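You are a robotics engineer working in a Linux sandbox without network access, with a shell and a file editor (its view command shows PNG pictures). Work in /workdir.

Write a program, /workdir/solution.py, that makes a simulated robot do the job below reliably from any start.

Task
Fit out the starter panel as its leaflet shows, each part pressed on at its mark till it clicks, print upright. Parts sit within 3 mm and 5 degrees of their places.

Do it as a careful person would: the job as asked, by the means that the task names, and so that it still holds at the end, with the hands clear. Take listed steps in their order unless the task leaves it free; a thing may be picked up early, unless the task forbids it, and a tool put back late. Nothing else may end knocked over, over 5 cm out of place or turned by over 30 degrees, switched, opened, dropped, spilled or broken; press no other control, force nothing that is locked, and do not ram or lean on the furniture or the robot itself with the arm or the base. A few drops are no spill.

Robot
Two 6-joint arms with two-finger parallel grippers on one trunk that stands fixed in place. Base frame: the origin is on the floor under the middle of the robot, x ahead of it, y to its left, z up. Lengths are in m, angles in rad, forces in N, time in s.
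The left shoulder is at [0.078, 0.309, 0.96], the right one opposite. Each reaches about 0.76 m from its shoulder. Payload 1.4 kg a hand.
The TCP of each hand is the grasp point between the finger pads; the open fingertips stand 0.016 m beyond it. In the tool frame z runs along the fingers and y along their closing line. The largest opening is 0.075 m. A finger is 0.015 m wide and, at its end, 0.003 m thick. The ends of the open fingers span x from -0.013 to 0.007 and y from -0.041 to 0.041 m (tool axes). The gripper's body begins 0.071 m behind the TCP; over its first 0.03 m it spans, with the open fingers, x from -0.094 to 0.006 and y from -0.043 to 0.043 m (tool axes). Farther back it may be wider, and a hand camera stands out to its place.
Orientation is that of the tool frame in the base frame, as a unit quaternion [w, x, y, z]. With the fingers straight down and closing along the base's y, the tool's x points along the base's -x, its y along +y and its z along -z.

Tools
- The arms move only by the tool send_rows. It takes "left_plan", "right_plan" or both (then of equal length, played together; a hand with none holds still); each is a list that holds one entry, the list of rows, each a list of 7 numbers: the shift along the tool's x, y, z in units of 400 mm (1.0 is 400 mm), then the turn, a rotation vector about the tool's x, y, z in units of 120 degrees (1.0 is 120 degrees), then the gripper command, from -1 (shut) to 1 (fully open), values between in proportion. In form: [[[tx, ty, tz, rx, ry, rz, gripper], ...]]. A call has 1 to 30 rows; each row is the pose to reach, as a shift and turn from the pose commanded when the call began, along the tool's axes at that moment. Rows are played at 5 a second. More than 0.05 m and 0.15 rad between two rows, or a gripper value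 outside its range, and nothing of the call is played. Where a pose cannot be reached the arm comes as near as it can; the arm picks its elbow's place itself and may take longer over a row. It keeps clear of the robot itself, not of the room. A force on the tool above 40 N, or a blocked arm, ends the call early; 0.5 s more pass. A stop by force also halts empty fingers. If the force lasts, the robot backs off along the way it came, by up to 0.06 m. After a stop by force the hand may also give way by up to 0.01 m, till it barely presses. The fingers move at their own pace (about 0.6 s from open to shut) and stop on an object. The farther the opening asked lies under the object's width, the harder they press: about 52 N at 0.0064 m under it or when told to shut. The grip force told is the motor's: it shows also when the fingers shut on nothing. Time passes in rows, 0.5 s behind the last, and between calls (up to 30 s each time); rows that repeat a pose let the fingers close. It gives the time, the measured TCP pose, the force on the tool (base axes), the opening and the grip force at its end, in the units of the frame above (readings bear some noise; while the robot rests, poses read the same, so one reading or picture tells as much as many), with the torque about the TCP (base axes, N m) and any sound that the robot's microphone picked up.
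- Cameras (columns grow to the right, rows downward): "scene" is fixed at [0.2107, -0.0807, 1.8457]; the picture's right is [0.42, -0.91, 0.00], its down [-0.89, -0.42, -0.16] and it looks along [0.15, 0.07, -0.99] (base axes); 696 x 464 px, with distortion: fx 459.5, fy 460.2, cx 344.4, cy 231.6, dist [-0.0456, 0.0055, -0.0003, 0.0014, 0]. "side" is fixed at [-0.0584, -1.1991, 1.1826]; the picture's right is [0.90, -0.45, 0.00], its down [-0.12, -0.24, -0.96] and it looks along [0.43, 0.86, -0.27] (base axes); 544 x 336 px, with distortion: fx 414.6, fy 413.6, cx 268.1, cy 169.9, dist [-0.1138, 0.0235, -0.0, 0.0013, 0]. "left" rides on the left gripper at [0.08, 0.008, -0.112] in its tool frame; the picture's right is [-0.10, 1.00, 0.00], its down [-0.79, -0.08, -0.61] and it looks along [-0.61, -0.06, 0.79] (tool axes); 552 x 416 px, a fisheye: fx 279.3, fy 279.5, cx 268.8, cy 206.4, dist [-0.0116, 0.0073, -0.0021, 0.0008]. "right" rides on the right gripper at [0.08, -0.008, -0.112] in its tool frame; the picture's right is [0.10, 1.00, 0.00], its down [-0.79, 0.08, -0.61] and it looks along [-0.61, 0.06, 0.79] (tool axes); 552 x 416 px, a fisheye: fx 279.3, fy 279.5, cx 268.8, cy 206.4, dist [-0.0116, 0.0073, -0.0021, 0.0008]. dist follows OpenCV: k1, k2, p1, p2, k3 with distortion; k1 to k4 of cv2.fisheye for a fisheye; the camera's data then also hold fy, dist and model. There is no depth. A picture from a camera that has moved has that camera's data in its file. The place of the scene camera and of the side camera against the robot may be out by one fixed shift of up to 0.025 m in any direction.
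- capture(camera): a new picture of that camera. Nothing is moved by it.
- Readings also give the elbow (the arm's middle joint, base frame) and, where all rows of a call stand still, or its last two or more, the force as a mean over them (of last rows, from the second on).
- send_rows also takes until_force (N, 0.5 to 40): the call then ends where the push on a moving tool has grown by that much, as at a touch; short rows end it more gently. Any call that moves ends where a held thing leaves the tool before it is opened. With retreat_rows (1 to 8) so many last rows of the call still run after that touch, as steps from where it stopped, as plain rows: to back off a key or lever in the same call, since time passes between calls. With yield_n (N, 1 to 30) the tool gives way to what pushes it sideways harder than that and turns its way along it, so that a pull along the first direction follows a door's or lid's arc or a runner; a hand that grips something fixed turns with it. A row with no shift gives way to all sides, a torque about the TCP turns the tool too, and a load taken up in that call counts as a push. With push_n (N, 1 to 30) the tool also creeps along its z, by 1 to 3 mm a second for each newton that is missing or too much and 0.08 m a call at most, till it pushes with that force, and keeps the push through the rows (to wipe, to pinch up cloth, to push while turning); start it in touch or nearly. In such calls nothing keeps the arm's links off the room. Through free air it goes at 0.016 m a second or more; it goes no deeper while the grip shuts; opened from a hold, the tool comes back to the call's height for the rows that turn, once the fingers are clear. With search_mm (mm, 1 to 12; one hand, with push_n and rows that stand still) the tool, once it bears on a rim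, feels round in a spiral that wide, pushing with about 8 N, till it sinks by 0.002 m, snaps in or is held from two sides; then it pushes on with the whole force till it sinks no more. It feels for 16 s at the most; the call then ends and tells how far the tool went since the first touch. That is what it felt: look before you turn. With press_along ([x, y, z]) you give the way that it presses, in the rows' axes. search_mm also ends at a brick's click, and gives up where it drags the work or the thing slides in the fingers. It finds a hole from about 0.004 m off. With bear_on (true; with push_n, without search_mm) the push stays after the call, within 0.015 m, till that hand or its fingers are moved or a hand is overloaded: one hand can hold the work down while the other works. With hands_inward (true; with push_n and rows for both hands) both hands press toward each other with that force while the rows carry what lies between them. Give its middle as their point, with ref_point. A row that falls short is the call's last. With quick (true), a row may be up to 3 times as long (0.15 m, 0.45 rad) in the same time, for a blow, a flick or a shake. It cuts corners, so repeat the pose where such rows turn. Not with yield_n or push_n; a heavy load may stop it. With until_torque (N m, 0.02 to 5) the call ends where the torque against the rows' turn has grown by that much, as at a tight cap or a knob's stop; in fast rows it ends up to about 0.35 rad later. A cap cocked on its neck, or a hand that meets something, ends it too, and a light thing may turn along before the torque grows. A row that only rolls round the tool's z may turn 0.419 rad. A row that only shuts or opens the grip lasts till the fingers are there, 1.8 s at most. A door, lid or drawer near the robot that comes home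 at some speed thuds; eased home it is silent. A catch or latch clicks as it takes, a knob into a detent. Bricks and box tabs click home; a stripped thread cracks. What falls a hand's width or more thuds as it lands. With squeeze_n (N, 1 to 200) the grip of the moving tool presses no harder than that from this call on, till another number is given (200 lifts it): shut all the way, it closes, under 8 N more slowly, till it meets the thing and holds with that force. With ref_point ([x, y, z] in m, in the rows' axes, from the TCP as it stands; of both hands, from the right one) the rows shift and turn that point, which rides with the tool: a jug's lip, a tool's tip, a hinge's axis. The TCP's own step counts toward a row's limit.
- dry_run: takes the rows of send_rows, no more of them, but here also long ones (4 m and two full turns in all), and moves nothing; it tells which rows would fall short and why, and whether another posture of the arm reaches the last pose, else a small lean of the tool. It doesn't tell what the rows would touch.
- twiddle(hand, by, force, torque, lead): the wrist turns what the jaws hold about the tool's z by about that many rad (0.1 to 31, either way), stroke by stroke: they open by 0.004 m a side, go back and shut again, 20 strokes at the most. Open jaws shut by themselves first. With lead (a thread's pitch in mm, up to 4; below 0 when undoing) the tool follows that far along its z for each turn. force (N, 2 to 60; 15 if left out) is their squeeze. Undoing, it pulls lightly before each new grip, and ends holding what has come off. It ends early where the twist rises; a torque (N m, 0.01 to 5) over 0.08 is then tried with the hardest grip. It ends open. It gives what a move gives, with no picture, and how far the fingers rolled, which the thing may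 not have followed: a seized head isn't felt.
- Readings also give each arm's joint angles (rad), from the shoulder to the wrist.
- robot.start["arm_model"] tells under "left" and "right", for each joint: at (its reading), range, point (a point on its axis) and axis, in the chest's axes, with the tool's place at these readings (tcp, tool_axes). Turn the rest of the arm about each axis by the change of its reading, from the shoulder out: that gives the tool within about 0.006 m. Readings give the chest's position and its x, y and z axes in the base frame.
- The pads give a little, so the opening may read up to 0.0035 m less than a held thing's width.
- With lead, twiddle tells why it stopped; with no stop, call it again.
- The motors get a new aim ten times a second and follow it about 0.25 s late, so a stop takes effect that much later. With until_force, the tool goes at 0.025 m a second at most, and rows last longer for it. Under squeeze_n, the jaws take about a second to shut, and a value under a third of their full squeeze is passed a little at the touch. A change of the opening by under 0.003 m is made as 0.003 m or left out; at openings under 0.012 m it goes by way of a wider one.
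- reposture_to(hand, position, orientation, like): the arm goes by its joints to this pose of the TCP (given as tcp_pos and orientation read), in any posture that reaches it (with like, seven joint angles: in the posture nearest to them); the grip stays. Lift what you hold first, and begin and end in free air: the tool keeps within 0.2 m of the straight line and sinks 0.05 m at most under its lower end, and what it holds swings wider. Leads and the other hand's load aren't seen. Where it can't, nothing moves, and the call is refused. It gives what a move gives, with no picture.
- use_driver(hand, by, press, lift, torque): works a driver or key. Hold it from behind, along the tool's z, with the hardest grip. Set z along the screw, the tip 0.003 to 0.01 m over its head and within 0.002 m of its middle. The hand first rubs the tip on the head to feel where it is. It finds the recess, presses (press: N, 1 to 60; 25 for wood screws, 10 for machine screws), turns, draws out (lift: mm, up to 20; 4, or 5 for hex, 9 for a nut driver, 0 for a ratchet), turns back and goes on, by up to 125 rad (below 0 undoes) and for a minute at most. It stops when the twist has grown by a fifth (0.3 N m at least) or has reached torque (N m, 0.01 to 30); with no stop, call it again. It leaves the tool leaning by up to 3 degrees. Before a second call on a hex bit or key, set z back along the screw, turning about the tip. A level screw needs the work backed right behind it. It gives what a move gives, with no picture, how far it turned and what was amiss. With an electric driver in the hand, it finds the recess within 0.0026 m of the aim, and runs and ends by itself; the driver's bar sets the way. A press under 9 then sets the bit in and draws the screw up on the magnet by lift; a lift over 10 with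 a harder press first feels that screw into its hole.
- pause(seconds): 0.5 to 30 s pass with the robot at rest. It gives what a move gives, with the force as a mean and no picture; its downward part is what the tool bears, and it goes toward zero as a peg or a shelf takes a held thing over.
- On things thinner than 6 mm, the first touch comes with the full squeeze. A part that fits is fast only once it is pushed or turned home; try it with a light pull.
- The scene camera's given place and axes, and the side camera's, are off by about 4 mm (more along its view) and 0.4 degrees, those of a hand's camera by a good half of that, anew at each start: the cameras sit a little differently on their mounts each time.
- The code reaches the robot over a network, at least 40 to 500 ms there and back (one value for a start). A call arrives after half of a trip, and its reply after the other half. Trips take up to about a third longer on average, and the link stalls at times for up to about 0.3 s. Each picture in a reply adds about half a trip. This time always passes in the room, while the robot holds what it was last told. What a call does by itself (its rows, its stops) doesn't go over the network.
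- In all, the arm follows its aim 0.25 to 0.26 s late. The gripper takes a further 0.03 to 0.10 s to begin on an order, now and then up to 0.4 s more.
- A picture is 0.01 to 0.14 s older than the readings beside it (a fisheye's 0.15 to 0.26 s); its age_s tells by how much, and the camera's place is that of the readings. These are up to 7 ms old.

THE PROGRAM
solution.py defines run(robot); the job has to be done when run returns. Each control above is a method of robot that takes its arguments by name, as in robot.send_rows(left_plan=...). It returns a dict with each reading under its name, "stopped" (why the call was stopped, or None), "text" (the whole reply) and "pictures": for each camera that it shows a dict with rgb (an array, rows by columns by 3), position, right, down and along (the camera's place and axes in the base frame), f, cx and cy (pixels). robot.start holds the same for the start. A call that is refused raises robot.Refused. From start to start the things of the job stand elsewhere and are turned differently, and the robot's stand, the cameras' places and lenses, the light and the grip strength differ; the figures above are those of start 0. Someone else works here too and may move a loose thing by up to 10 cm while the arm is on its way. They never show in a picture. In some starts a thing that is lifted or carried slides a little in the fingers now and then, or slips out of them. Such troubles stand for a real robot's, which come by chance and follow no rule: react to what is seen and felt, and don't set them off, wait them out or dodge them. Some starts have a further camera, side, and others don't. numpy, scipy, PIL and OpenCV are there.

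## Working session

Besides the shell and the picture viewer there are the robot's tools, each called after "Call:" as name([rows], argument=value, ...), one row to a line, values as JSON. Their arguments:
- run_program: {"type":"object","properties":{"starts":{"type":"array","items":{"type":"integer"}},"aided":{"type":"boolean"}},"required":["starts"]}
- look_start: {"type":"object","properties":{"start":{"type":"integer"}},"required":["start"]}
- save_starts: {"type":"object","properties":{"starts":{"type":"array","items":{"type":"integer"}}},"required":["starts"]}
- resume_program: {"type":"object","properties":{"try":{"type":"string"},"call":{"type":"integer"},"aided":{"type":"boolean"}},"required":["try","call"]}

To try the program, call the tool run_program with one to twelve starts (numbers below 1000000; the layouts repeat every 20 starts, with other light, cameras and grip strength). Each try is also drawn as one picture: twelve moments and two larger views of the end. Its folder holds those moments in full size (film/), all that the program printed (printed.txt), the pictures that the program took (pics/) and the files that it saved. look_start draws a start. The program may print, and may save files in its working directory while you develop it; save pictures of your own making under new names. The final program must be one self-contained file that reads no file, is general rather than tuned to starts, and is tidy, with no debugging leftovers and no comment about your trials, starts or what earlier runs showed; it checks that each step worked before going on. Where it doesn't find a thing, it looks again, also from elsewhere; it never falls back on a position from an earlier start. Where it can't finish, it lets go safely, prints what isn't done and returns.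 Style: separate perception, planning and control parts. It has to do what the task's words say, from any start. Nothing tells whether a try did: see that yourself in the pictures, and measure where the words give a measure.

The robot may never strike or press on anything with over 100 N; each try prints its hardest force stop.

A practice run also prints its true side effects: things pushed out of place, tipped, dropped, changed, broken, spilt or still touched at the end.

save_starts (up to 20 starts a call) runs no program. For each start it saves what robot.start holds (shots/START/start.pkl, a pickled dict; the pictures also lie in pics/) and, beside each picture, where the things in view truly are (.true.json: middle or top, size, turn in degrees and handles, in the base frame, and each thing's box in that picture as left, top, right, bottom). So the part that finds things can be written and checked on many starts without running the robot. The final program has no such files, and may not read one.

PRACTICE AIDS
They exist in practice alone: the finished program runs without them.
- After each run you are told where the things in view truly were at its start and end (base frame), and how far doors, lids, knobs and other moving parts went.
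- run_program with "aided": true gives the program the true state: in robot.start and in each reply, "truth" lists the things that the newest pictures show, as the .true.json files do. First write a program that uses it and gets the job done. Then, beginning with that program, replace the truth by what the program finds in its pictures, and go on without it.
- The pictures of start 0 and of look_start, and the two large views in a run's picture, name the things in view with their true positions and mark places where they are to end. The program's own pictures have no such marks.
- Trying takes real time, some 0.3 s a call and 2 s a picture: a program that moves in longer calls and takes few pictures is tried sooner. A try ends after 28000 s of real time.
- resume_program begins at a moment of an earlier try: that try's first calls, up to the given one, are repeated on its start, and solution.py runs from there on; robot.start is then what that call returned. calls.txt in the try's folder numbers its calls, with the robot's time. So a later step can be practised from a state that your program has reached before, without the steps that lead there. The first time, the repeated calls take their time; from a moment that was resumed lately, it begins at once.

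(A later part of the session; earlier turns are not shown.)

```bash
cd /workdir; cat src/a_geometry.py src/b_shapes.py src/c_kit.py
```

```text
import collections
import contextlib
import copy
import functools
import itertools
import re

import cv2
import numpy as np
from scipy.spatial.transform import Rotation

MM = 0.001
HANDS = ("left", "right")
X, Y, Z = np.eye(3)


# =============================================================================
# Geometry.  Poses are 4 x 4 matrices; a twist is (shift, rotation vector).
# =============================================================================

def turn(vector):
    return cv2.Rodrigues(np.asarray(vector, float))[0]


def about(axis, degrees):
    return turn(np.asarray(axis) * np.radians(degrees))


def rotvec(R):
    return Rotation.from_matrix(R).as_rotvec()


def pose(R=np.eye(3), p=(0, 0, 0)):
    T = np.eye(4)
    T[:3, :3], T[:3, 3] = R, p
    return T


def shift(p):
    return pose(p=p)


def inverse(T):
    return pose(T[:3, :3].T, -T[:3, :3].T @ T[:3, 3])


def apply(T, points):
    return np.asarray(points) @ T[:3, :3].T + T[:3, 3]


def from_twist(twist):
    return pose(turn(twist[3:]), twist[:3])


def to_twist(T):
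    return np.r_[T[:3, 3], rotvec(T[:3, :3])]


def apart(A, B):
    """Distance (m) and angle (degrees) between two poses."""
    twist = to_twist(inverse(A) @ B)
    return np.linalg.norm(twist[:3]), np.degrees(np.linalg.norm(twist[3:]))


def unit(v):
    return v / (np.linalg.norm(v, axis=-1, keepdims=True) + 1e-12)


# =============================================================================
# Models.  Things are unions of coloured boxes, given in millimetres.
# =============================================================================

PAINTS = {
    "wood": (162, 119, 72), "table": (122, 116, 97), "steel": (185, 172, 153), "duct": (135, 127, 113),
    "white": (200, 182, 152), "light": (180, 164, 139), "grey": (150, 138, 120), "slate": (85, 77, 65),
    "black": (58, 52, 44), "ink": (40, 36, 31), "navy": (55, 80, 105), "blue": (58, 78, 120),
    "green": (72, 126, 65), "orange": (184, 92, 25), "red": (150, 55, 40), "yellow": (195, 165, 59),
    "slot": (12, 11, 10), "paper": (215, 196, 168), "unknown": (110, 105, 100),
}
PAINT = {name: index for index, name in enumerate(PAINTS)}
PAINT_RGB = np.array(list(PAINTS.values()), float)
CORNER_SIGNS = np.array(list(itertools.product((0, 1), repeat=3)))


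def box(paint, x, y, z):
    """A box from three spans; a single number is a width centred on zero."""
    spans = [(-s / 2, s / 2) if np.isscalar(s) else sorted(s) for s in (x, y, z)]
    return PAINT[paint], np.array(spans, float).T * MM


def around(middle, width):
    return middle - width / 2, middle + width / 2


class Shape:
    """Solid boxes, flush patches of other paint on them, and thin printed lines."""

    def __init__(self, solids, patches=(), lines=(), spacing=3 * MM):
        boxes = list(solids) + list(patches)
        self.solids = len(solids)
        self.paint = np.array([b[0] for b in boxes])
        proud = 2e-7 * np.arange(len(boxes))[:, None]
        self.lo = np.array([b[1][0] for b in boxes]) - proud
        self.hi = np.array([b[1][1] for b in boxes]) + proud
        self.low, self.high = self.lo.min(0), self.hi.max(0)
        self.middle, self.size = (self.low + self.high) / 2, self.high - self.low
        self.radius = np.linalg.norm(self.size) / 2
        self.corners = np.vstack([np.where(CORNER_SIGNS, hi, lo)
                                  for lo, hi in zip(self.lo[:self.solids], self.hi[:self.solids])])
        self._sample_edges(lines, spacing)

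    def paint_at(self, points):
        """The paint at each point, -1 in the air."""
        found = np.full(len(points), -1)
        for paint, lo, hi in zip(self.paint, self.lo, self.hi):
            found[((points > lo) & (points < hi)).all(1)] = paint
        return found

    def _sample_edges(self, lines, spacing):
        points, axes = [], []
        for (lo, hi), axis in itertools.product(zip(self.lo, self.hi), range(3)):
            count = int(round((hi[axis] - lo[axis]) / spacing))
            for signs in CORNER_SIGNS[CORNER_SIGNS[:, axis] == 0]:
                along = np.tile(np.where(signs, hi, lo), (count, 1))
                along[:, axis] += (np.arange(count) + 0.5) / max(count, 1) * (hi[axis] - lo[axis])
                points.append(along)
                axes += [axis] * count
        points, axes = np.vstack(points), np.array(axes)
        u, v = (0.1 * MM * np.eye(3)[(axes + k) % 3] for k in (1, 2))
        a, b, c, d = (self.paint_at(points + offset) for offset in (u + v, u - v, -u - v, v - u))
        exposed = np.min([a, b, c, d], 0) < 0
        seam = ((a == b) & (c == d)) | ((a == d) & (b == c))
        keep = np.flatnonzero(exposed & ~seam & (np.max([a, b, c, d], 0) != PAINT["unknown"]))
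        keep = keep[np.sort(np.unique((points[keep] / (0.3 * MM)).round(), axis=0, return_index=True)[1])]
        points, tangents = [points[keep]], [np.eye(3)[axes[keep]]]
        for start, end in np.reshape(lines, (-1, 2, 3)) * MM:
            count = int(round(np.linalg.norm(end - start) / spacing))
            points.append(start + (np.arange(count)[:, None] + 0.5) / count * (end - start))
            tangents.append(np.tile(unit(end - start), (count, 1)))
        self.edge_points, self.edge_tangents = np.vstack(points), np.vstack(tangents)
        self.edge_printed = np.arange(len(self.edge_points)) >= len(keep)

    def cast(self, origin, rays, solids_only=False):
        """First hit of each ray: its distance in ray lengths (inf for none) and the box."""
        count = self.solids if solids_only else len(self.lo)
        origin = np.broadcast_to(origin, rays.shape).astype(np.float32)
        slope = (1 / np.where(rays == 0, 1e-12, rays)).astype(np.float32)
        lo, hi = self.lo[:count].astype(np.float32), self.hi[:count].astype(np.float32)
        enter, leave = np.float32(0), np.float32(np.inf)
        for k in range(3):
            a = (lo[:, k, None] - origin[:, k]) * slope[:, k]
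            b = (hi[:, k, None] - origin[:, k]) * slope[:, k]
            enter, leave = np.maximum(enter, np.minimum(a, b)), np.minimum(leave, np.maximum(a, b))
        enter[enter >= leave] = np.inf
        return enter.min(0), enter.argmin(0)

    def distance(self, points):
        """Signed distance of points (any leading dimensions) from the solid."""
        nearest = np.inf
        x, y, z = np.moveaxis(points, -1, 0)
        for lo, hi in zip(self.lo[:self.solids], self.hi[:self.solids]):
            a, b, c = (np.abs(v - (p + q) / 2) - (q - p) / 2 for v, p, q in zip((x, y, z), lo, hi))
            outside = np.sqrt(np.maximum(a, 0) ** 2 + np.maximum(b, 0) ** 2 + np.maximum(c, 0) ** 2)
            nearest = np.minimum(nearest, outside + np.minimum(np.maximum(np.maximum(a, b), c), 0))
        return nearest


class Body:
    """A shape at a pose in the world."""

    def __init__(self, shape, T):
        self.shape, self.T = shape, T

    @property
    def middle(self):
        return apply(self.T, self.shape.middle)

    @property
    def corners(self):
        return apply(self.T, self.shape.corners)

    def distance(self, points):
        return self.shape.distance(apply(inverse(self.T), points))


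def cast(bodies, origin, rays, solids_only=False):
    """First hit of unit rays from one origin: distance, paint and index of the body (-1 for none)."""
    depth = np.full(len(rays), np.inf)
    paint, owner = np.full((2, len(rays)), -1)
    for index, body in enumerate(bodies):
        to_middle = body.middle - origin
        near = np.flatnonzero(to_middle @ to_middle - (rays @ to_middle) ** 2 < body.shape.radius ** 2)
        if len(near):
            hit, which = body.shape.cast(apply(inverse(body.T), origin), rays[near] @ body.T[:3, :3], solids_only)
            first = hit < depth[near]
            near = near[first]
            depth[near], paint[near], owner[near] = hit[first], body.shape.paint[which[first]], index
    return depth, paint, owner


# =============================================================================
# The kit.  The world frame is the panel's: the origin in the middle of the plate's
# face, x to the right along the rails, y towards the leaflet, z up.  A part's frame
# is the same when it sits upright, with the origin under its middle.
# =============================================================================

RAIL_Y, RAIL_SEAT, FIXED_STOP = 72, 0.4, (-94.4, -84.8)
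BOARD_Z, TABLE_Z = -7.8 * MM, -16.8 * MM
SIDES = (-1, 1)


class Kind:
    """A kind of part; a symmetric one has no print and is the same when turned half round about its z."""

    def __init__(self, name, solids, patches=(), words=()):
        self.name, self.shape, self.symmetric = name, Shape(solids, patches), not words
        self.printed = Shape(solids, list(patches) + list(words))
        self.weight = 12500 * sum(np.diff(bounds, axis=0).prod() for _, bounds in solids)


class Part(Body):
    """One part.  `facing` sums up the evidence that its pose has the print the right way round;
    `fumbled` lists the tool poses, in its frame, in which picking it has failed."""

    def __init__(self, kind, T):
        super().__init__(kind.shape, T)
        self.kind, self.facing, self.seated, self.fumbled = kind, 0.0, False, []

    @property
    def print_known(self):
        return self.kind.symmetric or self.facing > 2


def rail_body(paint, width, length, height):
    """A housing on two feet that straddle the rail."""
    return [box(paint, width, length, (6.5, height))] + [
        box(paint, width, (side * 18, side * length / 2), (0, 6.5)) for side in SIDES]


def wire_holes(places, length, height, size):
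    return [box("ink", around(x, size), (side * length / 2, side * (length / 2 - 1)), around(height, size))
            for x in places for side in SIDES]


def breaker(name, poles, toggle):
    width = 17.65 * len(poles)
    return Kind(name,
                rail_body("white", width, 80, 46) + [
                    box("white", width, 44.6, (46, 67.2)), box(toggle, width - 5.3, (-14.9, -7.3), (67.2, 73.8))],
                wire_holes(poles, 80, 34.5, 7.5) + [box("black", around(x, 10), (-17, 0.9), (66, 67.2)) for x in poles],
                [box("grey", 13, (12.5, 16), (66, 67.2))])


def terminal(paint, label):
    return Kind(paint + " terminal", rail_body(paint, 11.8, 49.8, 35.8) + [box(paint, 11.8, 17.8, (35.8, 42.1))],
                [box(label, 9.6, 12.6, (41, 42.1))])


WIDE_BREAKER = breaker("wide breaker", (-17.7, 0, 17.7), "red")
NARROW_BREAKER = breaker("narrow breaker", (0,), "black")
TIMER = Kind("timer",
             rail_body("navy", 21.8, 80, 45.8) + [
                 box("navy", 21.8, 44.6, (45.8, 66.9)), box("white", 13.5, around(7.5, 13), (66.9, 70.2))],
             wire_holes((-5, 5), 80, 36, 6), [box("grey", 17, (-14.5, -10), (66, 66.9))])
CONTACTOR = Kind("contactor",
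                 rail_body("black", 44.8, 76, 29.9) + [
                     box("light", 44.8, 76, (29.9, 53.9)), box("light", 44.8, 45.9, (53.9, 74)),
                     box("blue", 24, 17.5, (74, 78.8))],
                 wire_holes((-16.6, -5.5, 5.5, 16.6), 76, 43, 6),
                 [box("slate", around(x, 7), (16, 20.3), (73, 74)) for x in (-15.4, -5.1, 5.1, 15.4)]
                 + [box("slate", x, (-18.8, -14.3), (73, 74)) for x in ((-16, 4), (6, 9), (11.3, 15.8))])
OVERLOAD = Kind("overload relay",
                rail_body("slate", 44.8, 72, 47.7) + [
                    box("light", 44.8, 42, (47.7, 70)), box("blue", around(-11, 12), around(3, 12), (70, 72.8)),
                    box("red", around(6.7, 7), around(7.6, 7), (70, 72.8)),
                    box("blue", around(15.4, 7), around(7.6, 7), (70, 72.8))],
                words=[box("slate", 33, (-14.5, -10.5), (69, 70))])
SOCKET = Kind("relay socket", rail_body("black", 26.9, 58, 19.8) + [box("black", 26.9, 32, (19.8, 29.9))],
              [box("slot", around(side * 6.5, 2.6), 21, (29, 29.9)) for side in SIDES])
CONTACT_BLOCK = Kind("contact block", [box("black", 43.9, 46, (0, 23.8)), box("black", 43.9, 19.8, (23.8, 32.3))],
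                     [box("white", 35, 12.7, (31, 32.3))])
RELAY = Kind("orange relay", [box("orange", 20.4, 26.6, (9.9, 41)), box("black", 20.4, 26.6, (6.2, 9.9))] + [
    box("unknown", around(side * 6.2, 1), 20, (0, 6.2)) for side in SIDES])
GREY_TERMINAL, BLUE_TERMINAL = terminal("grey", "white"), terminal("blue", "white")
GREEN_TERMINAL = terminal("green", "yellow")
END_STOP = Kind("end stop", rail_body("black", 9.5, 47.8, 32.4), [box("light", 4.6, 4.6, (32, 32.4))])
COVER = Kind("duct cover", [box("duct", 190, 29.6, (8.4, 10))] + [
    box("duct", 190, (side * 12.8, side * 14.8), (0, 8.4)) for side in SIDES])


# A step of the leaflet: the part's kind and place, the height over that place at which it meets the rim of
# what it goes on, and the earlier step whose part that is, if any.
Step = collections.namedtuple("Step", "kind seat rim base")


def rail_steps(y, *places):
    return [Step(kind, shift(np.array([x, y, RAIL_SEAT]) * MM), 6.9 * MM, None) for kind, x in places]


def step_on(base_kind, kind, height, rim):
    base = next(step for step in STEPS if step.kind is base_kind)
    return Step(kind, base.seat @ shift(height * MM * Z), rim * MM, base)


STEPS = rail_steps(RAIL_Y, (WIDE_BREAKER, -57.8), (NARROW_BREAKER, -22.0), (NARROW_BREAKER, -3.8), (TIMER, 16.7),
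                   (SOCKET, 41.8), (END_STOP, 60.7))
STEPS += rail_steps(-RAIL_Y, (CONTACTOR, -61.8), (OVERLOAD, -16.2), (GREY_TERMINAL, 12.9), (GREY_TERMINAL, 25.5),
                    (GREY_TERMINAL, 38.1), (BLUE_TERMINAL, 50.7), (GREEN_TERMINAL, 63.3), (END_STOP, 74.6))
STEPS += [step_on(CONTACTOR, CONTACT_BLOCK, 74, 4.8), step_on(SOCKET, RELAY, 23.8, 6.1),
          Step(COVER, shift(21.6 * MM * Z), 8.4 * MM, None)]

MARKS = {1: (-84.1, -31.1, -13.0, 5.3, 28.0, 55.6, 65.6), -1: (-84.0, -38.9, 6.7, 19.4, 31.9, 44.5, 57.2, 69.6, 79.7)}


def panel_shape():
    """The plate with its printed marks, two rails with their fixed stops, and the toothed duct."""
    solids = [box("steel", 219, 251.2, (-3, 0)), box("slate", 190, 24.6, (0, 1.5))]
    patches, lines = [], []
    for side in SIDES:
        y, marks = side * RAIL_Y, MARKS[side]
        solids += [box("steel", 200, around(y, 26.4), (0, 0.9)), box("black", FIXED_STOP, around(y, 47.5), (1, 33.2)),
                   box("slate", 190, (side * 11, side * 12.3), (0, 6.5)),
                   box("unknown", 190, (side * 11, side * 12.3), (6.5, 30))]
        patches += [box("ink", around(-62.1 + 25 * k, 13.7), around(y, 5), (0.5, 0.9)) for k in range(6)]
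        for edge in SIDES:
            solids += [box("steel", 200, (y + edge * 12.4, y + edge * 13.2), (0, 6.3)),
                       box("steel", 200, (y + edge * 12.4, y + edge * 17.3), (6.3, 7.3))]
            lines += [((marks[0], y + edge * 41.7, 0), (marks[-1], y + edge * 41.7, 0))]
            lines += [((x, y + edge * 20, 0), (x, y + edge * 40, 0)) for x in marks]
    return Shape(solids, patches, lines, spacing=5 * MM)


PANEL = Body(panel_shape(), pose())
BOARD = Body(Shape([box("wood", 740, (-195, 135), (-16.8, -7.8))], spacing=12 * MM), pose())
TABLE = Body(Shape([box("table", 3000, 3000, (-60, -16.8))], spacing=1), pose())
LEAFLET = Shape([box("paper", 420, (0, 2), (0, 297)), box("unknown", 330, (2, 110), (0, 200))], spacing=12 * MM)
HALF_TURN = pose(about(Z, 180))
ATTITUDES = [np.eye(3)] + [about(axis, angle) for axis in (Y, X) for angle in (90, -90)] + [about(X, 180)]
```

```bash
cd /workdir/tmp; cat sb.py; python sb.py ../runs/015*/out.txt | cut -c1-200 | head -120
```

```text
import sys,re
for f in sys.argv[1:]:
    print(f); last=None; n=0
    for l in open(f):
        m=re.search(r'#\s?(\d+)',l)
        if m: n=m.group(1)
        if l.startswith('STEP'):
            s=l.split()[1]
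            if s!=last: print('\n ',s,l.split()[2],end=': '); c=0
            last=s
        if 'SETBACK' in l:
            c+=1
            k=[v for w,v in (("a part near",'stray'),("where it was",'moved'),("didn't click",'noclick'),("didn't stay",'nostay'),("didn't shut",'noshut'),('force passed','FORCE'),('no longer','lost'),('left the tool','left'),('no free way','noway'),('badly','bad'),('blocked','blocked'),('reach','reach'),('','?')) if w in l][0]
            if c<=6: print(k+'@'+n,end=' ')
        if 'SEATED' in l: print('OK@'+n,end='')
    print()
../runs/015_start42/out.txt

  3 timer: OK@106
  4 relay: OK@156
  5 end: OK@217
  7 overload: OK@252
  8 grey: OK@309
  9 grey: OK@364
  10 grey: OK@410
  11 blue: OK@441
  12 green: moved@444 OK@497
  13 end: OK@573
  15 orange: OK@602
../runs/015_start44/out.txt

  3 timer: moved@78 ?@98 OK@216
  4 relay: OK@288
  5 end: OK@340
  7 overload: OK@367
  8 grey: OK@422
  9 grey: OK@448
  10 grey: OK@513
  11 blue: OK@575
  12 green: OK@646
  13 end: OK@722
  15 orange: OK@768
../runs/015_start45/out.txt

  3 timer: OK@196
  4 relay: moved@198 OK@293
  5 end: OK@329
  7 overload: ?@401 nostay@420 moved@422 
  8 grey: moved@481 ?@567 ?@574 ?@586 ?@596 ?@606 
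  9 grey: moved@637 
  10 grey: noclick@733 moved@748 noclick@855 
../runs/015_start46/out.txt

  3 timer: OK@152
  4 relay: OK@243
  5 end: OK@279
  7 overload: OK@309
  8 grey: OK@365
  9 grey: OK@422
  10 grey: OK@493
  11 blue: OK@563
  12 green: OK@593
  13 end: OK@643
  15 orange: ?@647 ?@661 OK@721
../runs/015_start48/out.txt

  3 timer: OK@169
  4 relay: OK@276
  5 end: ?@399 ?@421 
  7 end: 
  8 grey: OK@746
  9 grey: OK@813
  10 overload: 
  11 blue: OK@939
  12 green: 
../runs/015_start49/out.txt

  3 timer: ?@101 OK@204
  4 relay: OK@265
  5 end: OK@295
  7 overload: OK@377
  8 grey: OK@439
  9 grey: OK@507
  10 grey: OK@639
  11 end: OK@720
  12 green: OK@784
  13 end: OK@857
  15 orange: OK@889
../runs/015_start50/out.txt

  3 timer: ?@84 ?@180 OK@289
  4 relay: OK@345
  5 end: nostay@364 OK@439
  7 overload: OK@467
  8 grey: OK@493
  9 grey: OK@520
  10 grey: OK@562
  11 blue: OK@591
  12 green: OK@641
  13 end: OK@716
  15 orange: OK@746
../runs/015_start51/out.txt

  3 timer: ?@104 ?@130 
  4 relay: ?@335 noclick@473 OK@532
  5 end: OK@619
  7 overload: OK@659
  8 grey: moved@661 OK@752
  9 grey: OK@851
  10 grey: moved@857 noshut@877 noshut@898 moved@918 
  11 blue: 
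../runs/015_start52/out.txt

  3 timer: OK@107
  4 relay: OK@182
  5 end: OK@209
  7 overload: 
  8 grey: OK@484
  9 grey: OK@528
  10 grey: moved@573 OK@637
  11 blue: OK@685
  12 green: OK@755
  13 overload: OK@866
  15 orange: ?@872 OK@920
../runs/015_start53/out.txt

  3 timer: OK@174
  5 end: OK@295
  7 overload: OK@340
  8 grey: OK@364
  9 grey: OK@413
  10 grey: blocked@434 OK@500
  11 blue: OK@543
  12 green: OK@589
  13 end: OK@630
```

```bash
cd /workdir/tmp; cat lg.py sv.py sh.py ed.py mkw.py p1.py
```

```text
from sv import *
def readlog(run):
    import glob
    L=[]
    for name in sorted(glob.glob(f'/workdir/runs/{run}/log*.pkl')):
        with open(name,'rb') as f:
            while True:
                try: L.append(pickle.load(f))
                except (EOFError,pickle.UnpicklingError): break
    return L
def view(l):
    p=dict(l['rep']['pictures']); p['rgb']=cv2.imdecode(p['rgb'],1); v=View(p,l['T']); v.block_hand(l['tool'],l['gap']); v.l=l
    v.cast=colour_cast(v,[PANEL,BOARD,TABLE]+parts(l)); return v
def parts(l):
    P=[]
    for k,T,s,f in l['parts']:
        p=Part(KIND[k],T); p.seated=s; p.facing=f; P.append(p)
    return P
def scene(l):
    S=Scene(); S.parts=parts(l); S.leaflet=None if l['leaflet'] is None else Body(LEAFLET,l['leaflet']); return S
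def cals(l):
    C={}
    for h,(v,b,m) in l['cal'].items():
        c=Calibration(Kinematics(h),b,m); c.values=v; C[h]=c
    return C
def img(l): return cv2.imdecode(l['rep']['pictures']['rgb'],1)
import os; os.environ['OPENBLAS_NUM_THREADS']='1'
import sys,pickle,time; sys.path[:0]=['/workdir/dev','/workdir/tmp']
from libn import *
from data import mont
np.set_printoptions(suppress=True,linewidth=200,precision=2)
NAMES={'wide breaker':WIDE_BREAKER,'narrow breaker':NARROW_BREAKER,'blue timer':TIMER,'relay socket':SOCKET,'end stop':END_STOP,'rail contactor':CONTACTOR,'overload relay':OVERLOAD,'grey terminal':GREY_TERMINAL,'blue terminal':BLUE_TERMINAL,'green terminal':GREEN_TERMINAL,'orange relay':RELAY,'black contact block':CONTACT_BLOCK}
def load(run):
    L=pickle.load(open(f'/workdir/runs/{run}/log.pkl','rb')); V=[]
    for l in L:
        if l['kind']=='cap' and 'T' in l:
            v=View(l['rep']['pictures'][l['cam']],l['T'] if l['match']>.42 else l['T0']); v.block_hand(l['tool'] if l['match']>.42 else l['T0']@inverse(l['T'])@l['tool'],l['prev'][l['cam']+'_finger_gap']); v.l=l
            if l['match']>.42 or l['tag']!='cal': V.append(v)
    tr=L[0]['rep']['truth']; c=[t for t in tr if t['name']=='rail contactor'][0]['centre']
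    W=pose(about(Z,-90),(c[0]+.055,c[1]-.185,.733))
    return V,[(NAMES[t['name']],apply(inverse(W),t['centre']),t) for t in tr],L
def overlay(v,bodies,others=(),crop=None,scale=2):
    o=Outline(v,bodies,others); uv=v.project(o.points)
    if crop is None:
        c=v.project(bodies[0].middle).astype(int); crop=(c[0]-70,c[1]-70,140,140)
    x,y,w,h=crop
    im=cv2.warpAffine(v.rgb.clip(0,255).astype('u1'),np.array([[scale,0,-x*scale],[0,scale,-y*scale]],float),(int(w*scale),int(h*scale)),flags=cv2.INTER_CUBIC)
    for u in (uv-(x,y))*scale: cv2.circle(im,tuple((u*8).round().astype(int)),6,(255,0,255),-1,cv2.LINE_AA,3)
    return im
KIND={s[0].name:s[0] for s in STEPS}
def gt(run):
    B=[]
    for n,T,m in pickle.load(open('/workdir/tmp/gt.pkl','rb'))[run]:
        b=Body(KIND[n].shape,T); b.kind=KIND[n]; B.append(b)
    return B
RUNS=sorted(r for r in os.listdir('/workdir/runs') if r.startswith('009'))
def loadba(run):
    V,tr,L=load(run); d=pickle.load(open(f'/workdir/tmp/ba_{run}.pkl','rb')); B=[]
    for v,T,C in zip(V,d['V'],d['C']): v.T=T; v.C=C
    for n,T in d['B']:
        b=Body(KIND[n].shape,T); b.kind=KIND[n]; B.append(b)
    return V,B,L
def strip(V,p0,du,dv,n,m,w=lambda v,P:vantage(v,P)):
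    P=np.array(p0)*MM+np.arange(n)[None,:,None]*np.array(du)*MM+np.arange(m)[:,None,None]*np.array(dv)*MM; S=0;W=1e-9
    for v in V:
        px=v.project(P).astype('f4'); k=(w(v,P)*lookup(v.usable,px))[...,None]; S=S+k*cv2.remap(v.rgb,px,None,cv2.INTER_CUBIC); W=W+k
    return S/W
def replay(run,show=False):
    V,B,L=loadba(run); o=[]
    for cl in [l for l in L if l['kind']=='calib']:
        h=cl['hand']; c=Calibration(Kinematics(h),shift(.02*Z)@cl['first_base'],cl['first_mount'])
        for v in [v for v in V if v.l['cam']==h]:
            Tb=v.T; q,d=v.l['q'],v.l['drift']; v.T=c.tool(q,d)@c.mount
            f=Fit([v],[PANEL,BOARD],[TABLE],v.T,2*c.doubt(q))
            if f.match>.45: v.T=inverse(f.G)@v.T; c.learn(q,d,v.T,f.information)
            o.append('%.0f(%.0f)'%(np.linalg.norm(apply(v.T,[0,-.1,.27])-apply(Tb,[0,-.1,.27]))*1000,f.match*100)); v.cast=colour_cast(v,[PANEL,BOARD,TABLE])
    if show: print(*o)
    return V,B,L
from lg import *
# usage: run n[,n...] : pictures with overlay of load (or all parts)
def pic(l,ov=True,crop=None,scale=1):
    v=view(l); P=parts(l); B=[P[l['load']]] if l['load'] is not None else P
    if crop is None: crop=(0,0,552,416)
    if ov and B: return overlay(v,B,[PANEL]+[p for p in P if p not in B],crop,scale)
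    x,y,w,h=crop; return cv2.resize(img(l)[y:y+h,x:x+w],None,fx=scale,fy=scale,interpolation=cv2.INTER_CUBIC)
if __name__=='__main__':
    ims=[];lab=[]; crop=None; scale=1; cols=3
    for a in sys.argv[1:]:
        if a=='z': crop=(156,110,240,240); scale=1.6; cols=4; continue
        if 'start' in a: L=readlog(a); continue
        for n in a.split(','):
            ov=not n.endswith('r'); n=int(n.strip('r'))
            while 'T' not in L[n]: n+=1
            ims.append(pic(L[n],ov,crop,scale)); lab.append(n)
    mont(ims,min(cols,len(ims)),labels=lab)
def sub(f,a,b,n=1):
    import glob; p=glob.glob('/workdir/src/'+f+'*')[0] if '/' not in f else '/workdir/'+f
    s=open(p).read(); assert s.count(a)>=1 and (n==0 or s.count(a)==n),(f,a,s.count(a)); open(p,'w').write(s.replace(a,b))
def between(f,a,z,b):
    import glob; p=glob.glob('/workdir/src/'+f+'*')[0] if '/' not in f else '/workdir/'+f
    s=open(p).read(); assert s.count(a)==1,(f,a,s.count(a)); i=s.index(a); j=s.index(z,i+1) if z else len(s); open(p,'w').write(s[:i]+b+s[j:])
from lg import *
for run in sys.argv[1:]:
    L=readlog(run); k=next(i for i,l in enumerate(L) if 'step' in l); l=next(l for l in L[k+1:] if 'T' in l); S=scene(l)
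    pickle.dump((cals(l),l['leaflet'],[(p.kind.name,p.T) for p in S.parts]),open('/workdir/tmp/w_%s.pkl'%run.split('start')[1],'wb')); print(run,len(S.parts))
from sv import *
def lean(T): return np.degrees(np.arctan2(-T[2,0],-T[2,2]))
for n in sys.argv[1:]:
    C,lT,P=pickle.load(open(f'tmp/w_{n}.pkl','rb')); S=Scene(); S.parts=[Part(KIND[k],T) for k,T in P]; S.leaflet=Body(LEAFLET,lT); t0=time.time(); out=[]
    for p in S.parts: p.facing=5
    for step in STEPS:
        kind,seat=step[:2]
        o=''; sp=[]
        for i in range(7):
            m=plan_step(C,S,step,sp)
            if not m: o+=' FAIL'; part=[p for p in S.loose if p.kind is kind][0]; break
            part=m.part; sp.append(part); k=part.kind
            o+=' '+k.name[:2]+k.name[-1]+('^' if part.T[2,2]>.8 else '_')+'%s%.0f(%d>%d)'%(m.hold.hand[0].upper(),m.cost,lean(part.T@m.hold.grasp),lean(m.destination@m.hold.grasp))+'~'*(not np.allclose(m.hold.reach,m.hold.grasp)); part.T=m.destination
            if m.pressing: break
        part.T=seat; part.seated=True; out.append(o)
    print(n,'%.0fs'%(time.time()-t0),' |'.join(out),flush=True)
```

```bash
cd /workdir/runs; grep -h SETBACK 015*/out.txt | sed 's/.*SETBACK//' | cut -c1-110 | sort | uniq -c | sort -rn; for s in 44 49 50 51; do echo == $s; grep -n -E "STEP|SETBACK|then|SEARCH|MISSING" 015_start$s/out.txt | cut -c1-220 | head -14; done
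```

```text
      4  the grey terminal isn't where it was
      4  something is in the way of the right hand
      3  something is in the way of the left hand
      2  the timer can't be taken that way after all
      2  the orange relay can't be taken that way after all
      2  the grey terminal didn't click
      2  the fingers didn't shut on the grey terminal as they should
      2  the end stop has slid in the fingers
      1  the timer isn't where it was
      1  the timer doesn't show in the hand as it was taken
      1  the right arm fell short: stopped in row 6 (right hand): the force on the tool passed its limit at 46 N (the 
      1  the right arm fell short: stopped in row 5 (right hand): the arm was blocked; the commanded pose is now the m
      1  the right arm fell short: stopped in row 4 (right hand): the force on the tool passed its limit at 52 N (the 
      1  the right arm fell short: stopped in row 4 (right hand): the force on the tool passed its limit at 50 N (the 
      1  the right arm fell short: stopped in row 4 (right hand): the force on the tool passed its limit at 49 N (the 
      1  the right arm fell short: stopped in row 3 (right hand): the force on the tool passed its limit at 42 N (the 
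      1  the relay socket didn't click
      1  the overload relay isn't where it was
      1  the overload relay didn't stay as it was set down
      1  the grey terminal near the grey terminal isn't where it was
      1  the green terminal near the grey terminal isn't where it was
      1  the green terminal isn't where it was
      1  the end stop near the grey terminal isn't where it was
      1  the end stop didn't stay as it was set down
      1  the contactor near the relay socket isn't where it was
== 44
1:f3.1 f3.9 f2.7 f4.0 f0.8 f1.9 f1.8 f1.3 f3.5 f1.7 f2.2 f1.9 f1.5 f1.4 f2.7 f1.3 f1.7 f3.2 f2.1 f1.1 f3.0 f2.2 f0.8 f2.5 f2.0 f1.9 f3.0 f1.2 f1.1 f1.3 f3.0 MISSING []
2:STEP 3 timer left down cost 20.9 at [-402.5   45.3   -5.6] up [ 1. -0. -0.] z [-0.5  0.2 -0.8] pad [  6.4 -35.5  22.9] y [-0.  0. -1.] # 74 cpu 17 min 3
4:  SETBACK the timer isn't where it was
5:  SEARCH [-402.5   45.3   -5.6] []
10:STEP 3 timer left down cost 19.6 at [-431.8  124.8   -5.9] up [ 1. -0.  0.] z [-0.5  0.1 -0.9] pad [  6.4 -35.5  22.9] y [-0.  0. -1.] # 88 cpu 19 min 3
15:  SETBACK the timer doesn't show in the hand as it was taken
19:STEP 3 narrow breaker left down cost 4.4 at [-325.1  -55.7   29.1] up [-0. -0.  1.] z [ 0.1 -0.  -1. ] pad [ 4.3  0.  56.6] y [ 0. -1.  0.] # 114 cpu 23 min 4
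24:   then False 3.4 [-135.   -30.    -7.8] z [-0.1  0.  -1. ]
27:STEP 3 timer left down cost 20.9 at [-265.8  -37.7    3.2] up [ 1. -0.  0.] z [ 0.2  0.4 -0.9] pad [ 6.4 35.5 22.9] y [-0.  0. -1.] # 134 cpu 26 min 5
32:   then False 15.8 [-267.4  -75.4   32.2] z [ 0.7  0.4 -0.5]
35:STEP 3 timer left down cost 12.5 at [-277.3  -52.4   32.2] up [0. 1. 0.] z [ 0.1 -0.2 -1. ] pad [ 0.   0.  26.1] y [1. 0. 0.] # 152 cpu 30 min 6
40:   then False 12.2 [-249.9  -45.    32.2] z [ 0.2 -0.  -1. ]
43:STEP 3 timer left down cost 9.9 at [-281.9  -53.2   32.1] up [-0.  1.  0.] z [ 0.9 -0.  -0.5] pad [ 0.  30.5 16. ] y [1. 0. 0.] # 171 cpu 32 min 7
48:   then False 8.2 [-285.   -45.    -7.8] z [ 0.5 -0.  -0.9]
== 49
1:f4.1 f4.6 f2.6 f2.0 f2.5 f3.9 f0.4 f0.9 f4.8 f3.4 f4.8 f3.4 f4.2 f3.8 f1.7 f2.4 f2.5 f6.1 f5.2 f3.2 f3.0 f2.1 f1.1 f5.3 f0.9 f1.7 f2.3 f2.7 f3.4 f3.2 f2.4 MISSING []
2:STEP 3 timer left down cost 11.1 at [-392.   104.9   -5.8] up [1. 0. 0.] z [-0.3 -0.  -1. ] pad [ 6.4 35.5 22.9] y [0. 0. 1.] # 70 cpu 16 min 3
7:   then False 21.4 [-186.1   64.6    3.1] z [-0.3 -0.  -1. ]
10:STEP 3 timer left down cost 16.7 at [-182.    27.3    3.4] up [ 1.  0. -0.] z [ 0.5  0.1 -0.9] pad [ 6.4 35.5 22.9] y [-0.  0. -1.] # 96 cpu 21 min 4
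13:f7.8 8.1 7.8 7.8 7.7 f1.7   SETBACK something is in the way of the left hand
14:  SEARCH [-180.9   27.8    3.1] []
19:STEP 3 timer right down cost 19.4 at [-181.2   27.8    3.1] up [ 1. -0.  0.] z [-0.7 -0.1 -0.7] pad [  6.4 -35.5  22.9] y [0. 0. 1.] # 117 cpu 26 min 5
24:   then False 14.0 [272.6   0.4   3.1] z [-0.6  0.4 -0.7]
27:STEP 3 timer right press cost 7.5 at [251.4 -32.1   3.3] up [1. 0. 0.] z [ 0.3  0.5 -0.8] pad [ 6.4  0.  62.4] y [0. 1. 0.] # 142 cpu 29 min 6
32:   then True 2.2 [16.7 72.   0.4] z [-0.8 -0.  -0.6]
60:STEP 4 relay socket left down cost 15.8 at [-402.5 -110.9   -3.3] up [-1.  0.  0.] z [ 0.6 -0.  -0.8] pad [-4.   0.  29.3] y [0. 1. 0.] # 204 cpu 38 min 10
65:   then False 12.2 [255.  -30.   -7.8] z [ 0.7  0.4 -0.6]
68:STEP 4 relay socket right press cost 3.7 at [253.2 -32.1   6.9] up [-0. -0.  1.] z [-0.3 -0.2 -0.9] pad [ 0.   0.  20.4] y [0. 1. 0.] # 226 cpu 42 min 11
73:   then True 2.2 [41.8 72.   0.4] z [-0.4 -0.  -0.9]
== 50
1:f6.7 f5.6 f6.6 f2.1 f3.8 f2.0 f3.0 f2.4 f3.0 f8.5 f2.8 f3.2 f2.8 f2.0 f1.2 f2.8 f2.3 f3.0 f3.2 f0.4 f4.9 f2.5 f0.5 f6.2 f2.3 f1.9 f7.7 f3.5 f3.4 f2.3 f1.5 MISSING ['wide breaker']
2:STEP 3 timer left down cost 10.9 at [-382.4   62.6    2. ] up [1.  0.1 0.1] z [ 0.2  0.  -1. ] pad [  0.  -30.5  22.9] y [ 0.  0. -1.] # 75 cpu 14 min 3
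5:f17.1 17.4 18.1 18.0 18.2 f3.0   SETBACK something is in the way of the left hand
6:  SEARCH [-382.7   63.5    1. ] ['wide breaker']
24:STEP 3 timer left down cost 14.2 at [-381.9   63.2    2.2] up [1.  0.1 0.1] z [-0.1  0.1 -1. ] pad [  6.4 -35.5  22.9] y [-0.  0. -1.] # 145 cpu 29 min 5
29:   then False 16.4 [-270.4   62.6    3.1] z [ 0.1  0.3 -1. ]
33:STEP 3 timer right down cost 12.8 at [-240.2   44.     3.2] up [1. 0. 0.] z [-0.5  0.3 -0.8] pad [ 6.4  0.  56.3] y [0. 1. 0.] # 173 cpu 34 min 6
36:f7.2 7.3 8.9 8.8 8.7 f1.6   SETBACK something is in the way of the right hand
37:  SEARCH [-240.8   44.4    3.2] []
41:STEP 3 timer left down cost 13.2 at [-241.6   44.4    3.3] up [ 1. -0. -0.] z [-0.1  0.1 -1. ] pad [ 6.4  0.  62.4] y [0. 1. 0.] # 199 cpu 38 min 7
46:   then False 10.6 [-200.1   45.     3.1] z [-0.2 -0.  -1. ]
49:STEP 3 timer right press cost 10.2 at [-166.8   43.6    2.9] up [1. 0. 0.] z [-0.6 -0.  -0.8] pad [ 0.   0.  62.4] y [0. 1. 0.] # 218 cpu 40 min 8
54:   then True 1.8 [16.7 72.   0.4] z [-0.8  0.  -0.6]
82:STEP 4 relay socket left down cost 14.4 at [-401.5  -49.9   -3.3] up [-1.  0.  0.] z [ 0.6 -0.1 -0.8] pad [-4.   0.  13.2] y [0. 1. 0.] # 289 cpu 45 min 13
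== 51
1:f1.4 f2.4 f3.2 f2.1 f2.9 f1.0 f2.4 f1.2 f2.4 f3.0 f1.6 f3.2 f0.9 f3.8 f3.6 f3.7 f2.1 f3.2 f4.1 f1.0 f2.7 f2.2 f2.4 f4.4 f1.7 f3.1 f3.3 f4.9 f2.1 f3.1 f5.9 MISSING []
2:STEP 3 timer left down cost 20.7 at [-381.3   67.2    1.2] up [ 1.  -0.   0.2] z [ 0.1  0.  -1. ] pad [ 6.4  0.  62.4] y [0. 1. 0.] # 76 cpu 19 min 3
7:   then False 15.3 [-288.    57.     3.1] z [-0.1  0.1 -1. ]
10:STEP 3 timer right down cost 14.0 at [-256.4   39.9    3. ] up [ 1. -0. -0.] z [-0.6  0.2 -0.8] pad [ 6.4  0.  62.4] y [0. 1. 0.] # 97 cpu 22 min 4
13:f1.6   SETBACK the timer can't be taken that way after all
14:  SEARCH [-260.    40.3    3.3] []
21:STEP 3 timer right down cost 16.7 at [-256.7   39.4    3.3] up [ 1. -0. -0.] z [-0.6  0.2 -0.8] pad [ 6.4  0.  62.4] y [0. 1. 0.] # 119 cpu 25 min 5
24:f0.4   SETBACK the timer can't be taken that way after all
25:  SEARCH [-260.8   39.4    3.6] []
32:STEP 3 timer left down cost 17.9 at [-256.7   39.4    3.3] up [ 1. -0. -0.] z [-0.1  0.  -1. ] pad [ 6.4  0.  62.4] y [0. 1. 0.] # 145 cpu 29 min 6
37:   then False 15.3 [-288.    57.     3.1] z [-0.1  0.1 -1. ]
40:STEP 3 timer left down cost 17.9 at [-254.    38.5    2.9] up [ 1. -0. -0.] z [-0.1  0.  -1. ] pad [ 6.4  0.  62.4] y [0. 1. 0.] # 167 cpu 34 min 7
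45:   then False 15.3 [-288.    57.     3.1] z [-0.1  0.1 -1. ]
48:STEP 3 timer left down cost 17.9 at [-257.2   39.6    3. ] up [ 1. -0. -0.] z [-0.1  0.  -1. ] pad [ 6.4  0.  62.4] y [0. 1. 0.] # 188 cpu 40 min 8
```

```bash
cd /workdir/tmp; cat p6.py p7.py q4.py; sed -n 10,18p ../runs/015_start49/out.txt | cut -c1-250;  sed -n '2,6p;33,37p' ../runs/015_start50/out.txt | cut -c1-250
```

```text
from lg import *
import time
run,n,k=sys.argv[1],int(sys.argv[2]),int(sys.argv[3])
L=readlog(run)
while 'T' not in L[n]: n-=1
l=L[n]; S=scene(l); C=cals(l); step=STEPS[k]
for h,c in C.items(): c.fingertips=getattr(c,'fingertips',None)
for p in S.loose:
    if p.kind is step.kind:
        P=Planner(C,S.obstacles(p),p); print(p.middle*1000,p.T[2,:3],'easiest',P.easiest_pick,{h:(np.isfinite(c).sum(),c.min()) for h,(c,_) in P.picks.items()})
        goals=np.array([step.seat,step.seat@HALF_TURN]); 
        for h in HANDS:
            t=P._table(h,goals,True,True); print(h,np.isfinite(t).sum(),t.min())
        m=P.towards(step.seat); print(m.cost,m.pressing)
for p in S.fitted: print(p.kind.name,p.T[:3,3]*1000,rotvec(p.T[:3,:3])*1000)
from lg import *
np.set_printoptions(precision=1)
run,n,k=sys.argv[1],int(sys.argv[2]),int(sys.argv[3])
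L=readlog(run)
while 'T' not in L[n]: n-=1
l=L[n]; S=scene(l); C=cals(l); step=STEPS[k]; G=grasps_of(step.kind); obs=[PANEL,S.leaflet]+S.fitted
for h in HANDS:
    t=step.seat@G.T; i=np.flatnonzero((t[:,2,2]<-.25)&(abs(t[:,2,1])<.7)); t=t[i]; a=t.copy(); a[:,:3,3]+=HOVER*way_out(a); op=Planner._opening(G.width[i],0); c=C[h]
    q,qa=c.joints(t),c.joints(a); sp=Space(c,[]); ce,ra,own=sp.spheres(q,op); th=room(ce,ra,obs); fe=room(finger_edges(t,G.width[i]),.5*MM,obs,.018)
    aims=q-HARDEST_PRESS*c.jacobian(q,PAD)[:,2]/JOINT_STIFFNESS; R=[]
    for j in range(len(i)):
        m=np.array([(joint_slack(q[j])-.09)*100,(joint_slack(qa[j])-.06)*100,(joint_slack(aims[j])-.01)*100,own[j]*1000,th[j]*1000,fe[j]*1000]); R.append((m.min(),m.round(1),q[j],t[j,:3,2],t[j,:3,1],apply(G.T[i[j]],PAD)*1000))
    for r in sorted(R,key=lambda r:-r[0])[:6]: print(h[0],*r[1:])
from lg import *
np.set_printoptions(precision=1,formatter={'float':lambda x:'%5.1f'%x})
def world(L):
    c=[t for t in L[0]['rep']['truth'] if t['name']=='rail contactor'][0]['centre']
    E=[t for l in L[-40:] for t in l['rep'].get('truth',[]) if t['name']=='rail contactor']
    return pose(about(Z,-90),(c[0]+.055,c[1]-.185,.7368))
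def trace(L,a,b):
    last=None
    for l in L[:b+1]:
        if 'step' in l: step=STEPS[l['step']]
        if 'held_T' in l: last=l
        if l['n']<a or last is None: continue
        seat=step.seat; h=last['cam']; c=cals(last)[h]; T=last['held_T']; r=l['rep']
        tr=[t for t in r.get('truth',[]) if NAMES.get(t['name']) is step.kind]
        t=min(tr,key=lambda t:np.linalg.norm(apply(inverse(W),t['centre'])-apply(T,step.kind.shape.middle))) if tr else None
        TR=['true',(apply(inverse(W),t['centre'])-apply(seat,step.kind.shape.middle))*1000,t.get('yaw'),t.get('tilt')] if t else []
        if 'T' in l:
            print(l['n'],'  seen',(T[:3,3]-seat[:3,3])*1000,*TR,r.get('heard','')); continue
        e=l.get('follow') or l.get('nudge'); q=e[4] if e else np.delete(r[h+'_joint angles'],2)
        T=last['tool']@inverse(c.tool(last['q'],0,last['torques']))@c.tool(q,0,l['tq'])@inverse(last['tool'])@T
        J=c.jacobian(q,apply(inverse(last['tool']),last['held_T'][:3,3]))[:3]
        print(l['n'],'f' if 'follow' in l else 'n' if 'nudge' in l else ' ','read',(T[:3,3]-seat[:3,3])*1000,*TR,'ask %.0f'%(l['tq']@np.linalg.pinv(J))[2],'Fz %.0f'%r[h+'_wrist_force'][2],r.get('heard',''),(r['stopped'] or '')[:50])
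if __name__=='__main__':
  for s in sys.argv[1:]:
    if 'start' in s:
        L=readlog(s); W=world(L); continue
    trace(L,*map(int,s.split(','))); print()
STEP 3 timer left down cost 16.7 at [-182.    27.3    3.4] up [ 1.  0. -0.] z [ 0.5  0.1 -0.9] pad [ 6.4 35.5 22.9] y [-0.  0. -1.] # 96 cpu 21 min 4
f3.0     #99 m0.58 e2.1      confirm timer 0.75 moved 0.8 0.4
f2.1 2.0     #101 m0.57 e0.6      confirm timer 0.74 moved 0.4 0.2
f7.8 8.1 7.8 7.8 7.7 f1.7   SETBACK something is in the way of the left hand
  SEARCH [-180.9   27.8    3.1] []
f2.1     #109 m0.86 e1.0f2.5     #111 m0.88 e0.7f2.9     #113 m0.84 e0.4f1.9     #115 m0.84 e0.6f8.2     #117 m0.80 e1.2      confirm duct cover 0.90 moved 0.2 0.2
      confirm narrow breaker 0.79 moved 0.1 0.2
      confirm contactor 0.79 moved 0.1 0.1
      confirm timer 0.76 moved 0.3 0.3
STEP 3 timer left down cost 10.9 at [-382.4   62.6    2. ] up [1.  0.1 0.1] z [ 0.2  0.  -1. ] pad [  0.  -30.5  22.9] y [ 0.  0. -1.] # 75 cpu 14 min 3
f1.5 f6.1     #79 m0.60 e3.6      confirm timer 0.72 moved 0.6 0.7
f4.7 5.1 4.9 5.0 4.9     #84 m0.73 e1.5      confirm timer 0.71 moved 0.9 0.8
f17.1 17.4 18.1 18.0 18.2 f3.0   SETBACK something is in the way of the left hand
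  SEARCH [-382.7   63.5    1. ] ['wide breaker']
STEP 3 timer right down cost 12.8 at [-240.2   44.     3.2] up [1. 0. 0.] z [-0.5  0.3 -0.8] pad [ 6.4  0.  56.3] y [0. 1. 0.] # 173 cpu 34 min 6
f3.2 f4.1     #178 m0.84 e1.3      confirm timer 0.72 moved 0.9 0.2
f2.3 2.3     #180 m0.84 e0.3      confirm timer 0.65 moved 0.5 0.4
f7.2 7.3 8.9 8.8 8.7 f1.6   SETBACK something is in the way of the right hand
  SEARCH [-240.8   44.4    3.2] []
```

```bash
cd /workdir/tmp; python sh.py 015_start49 101r 015_start50 84r,180r
```

```text
(no output)
```

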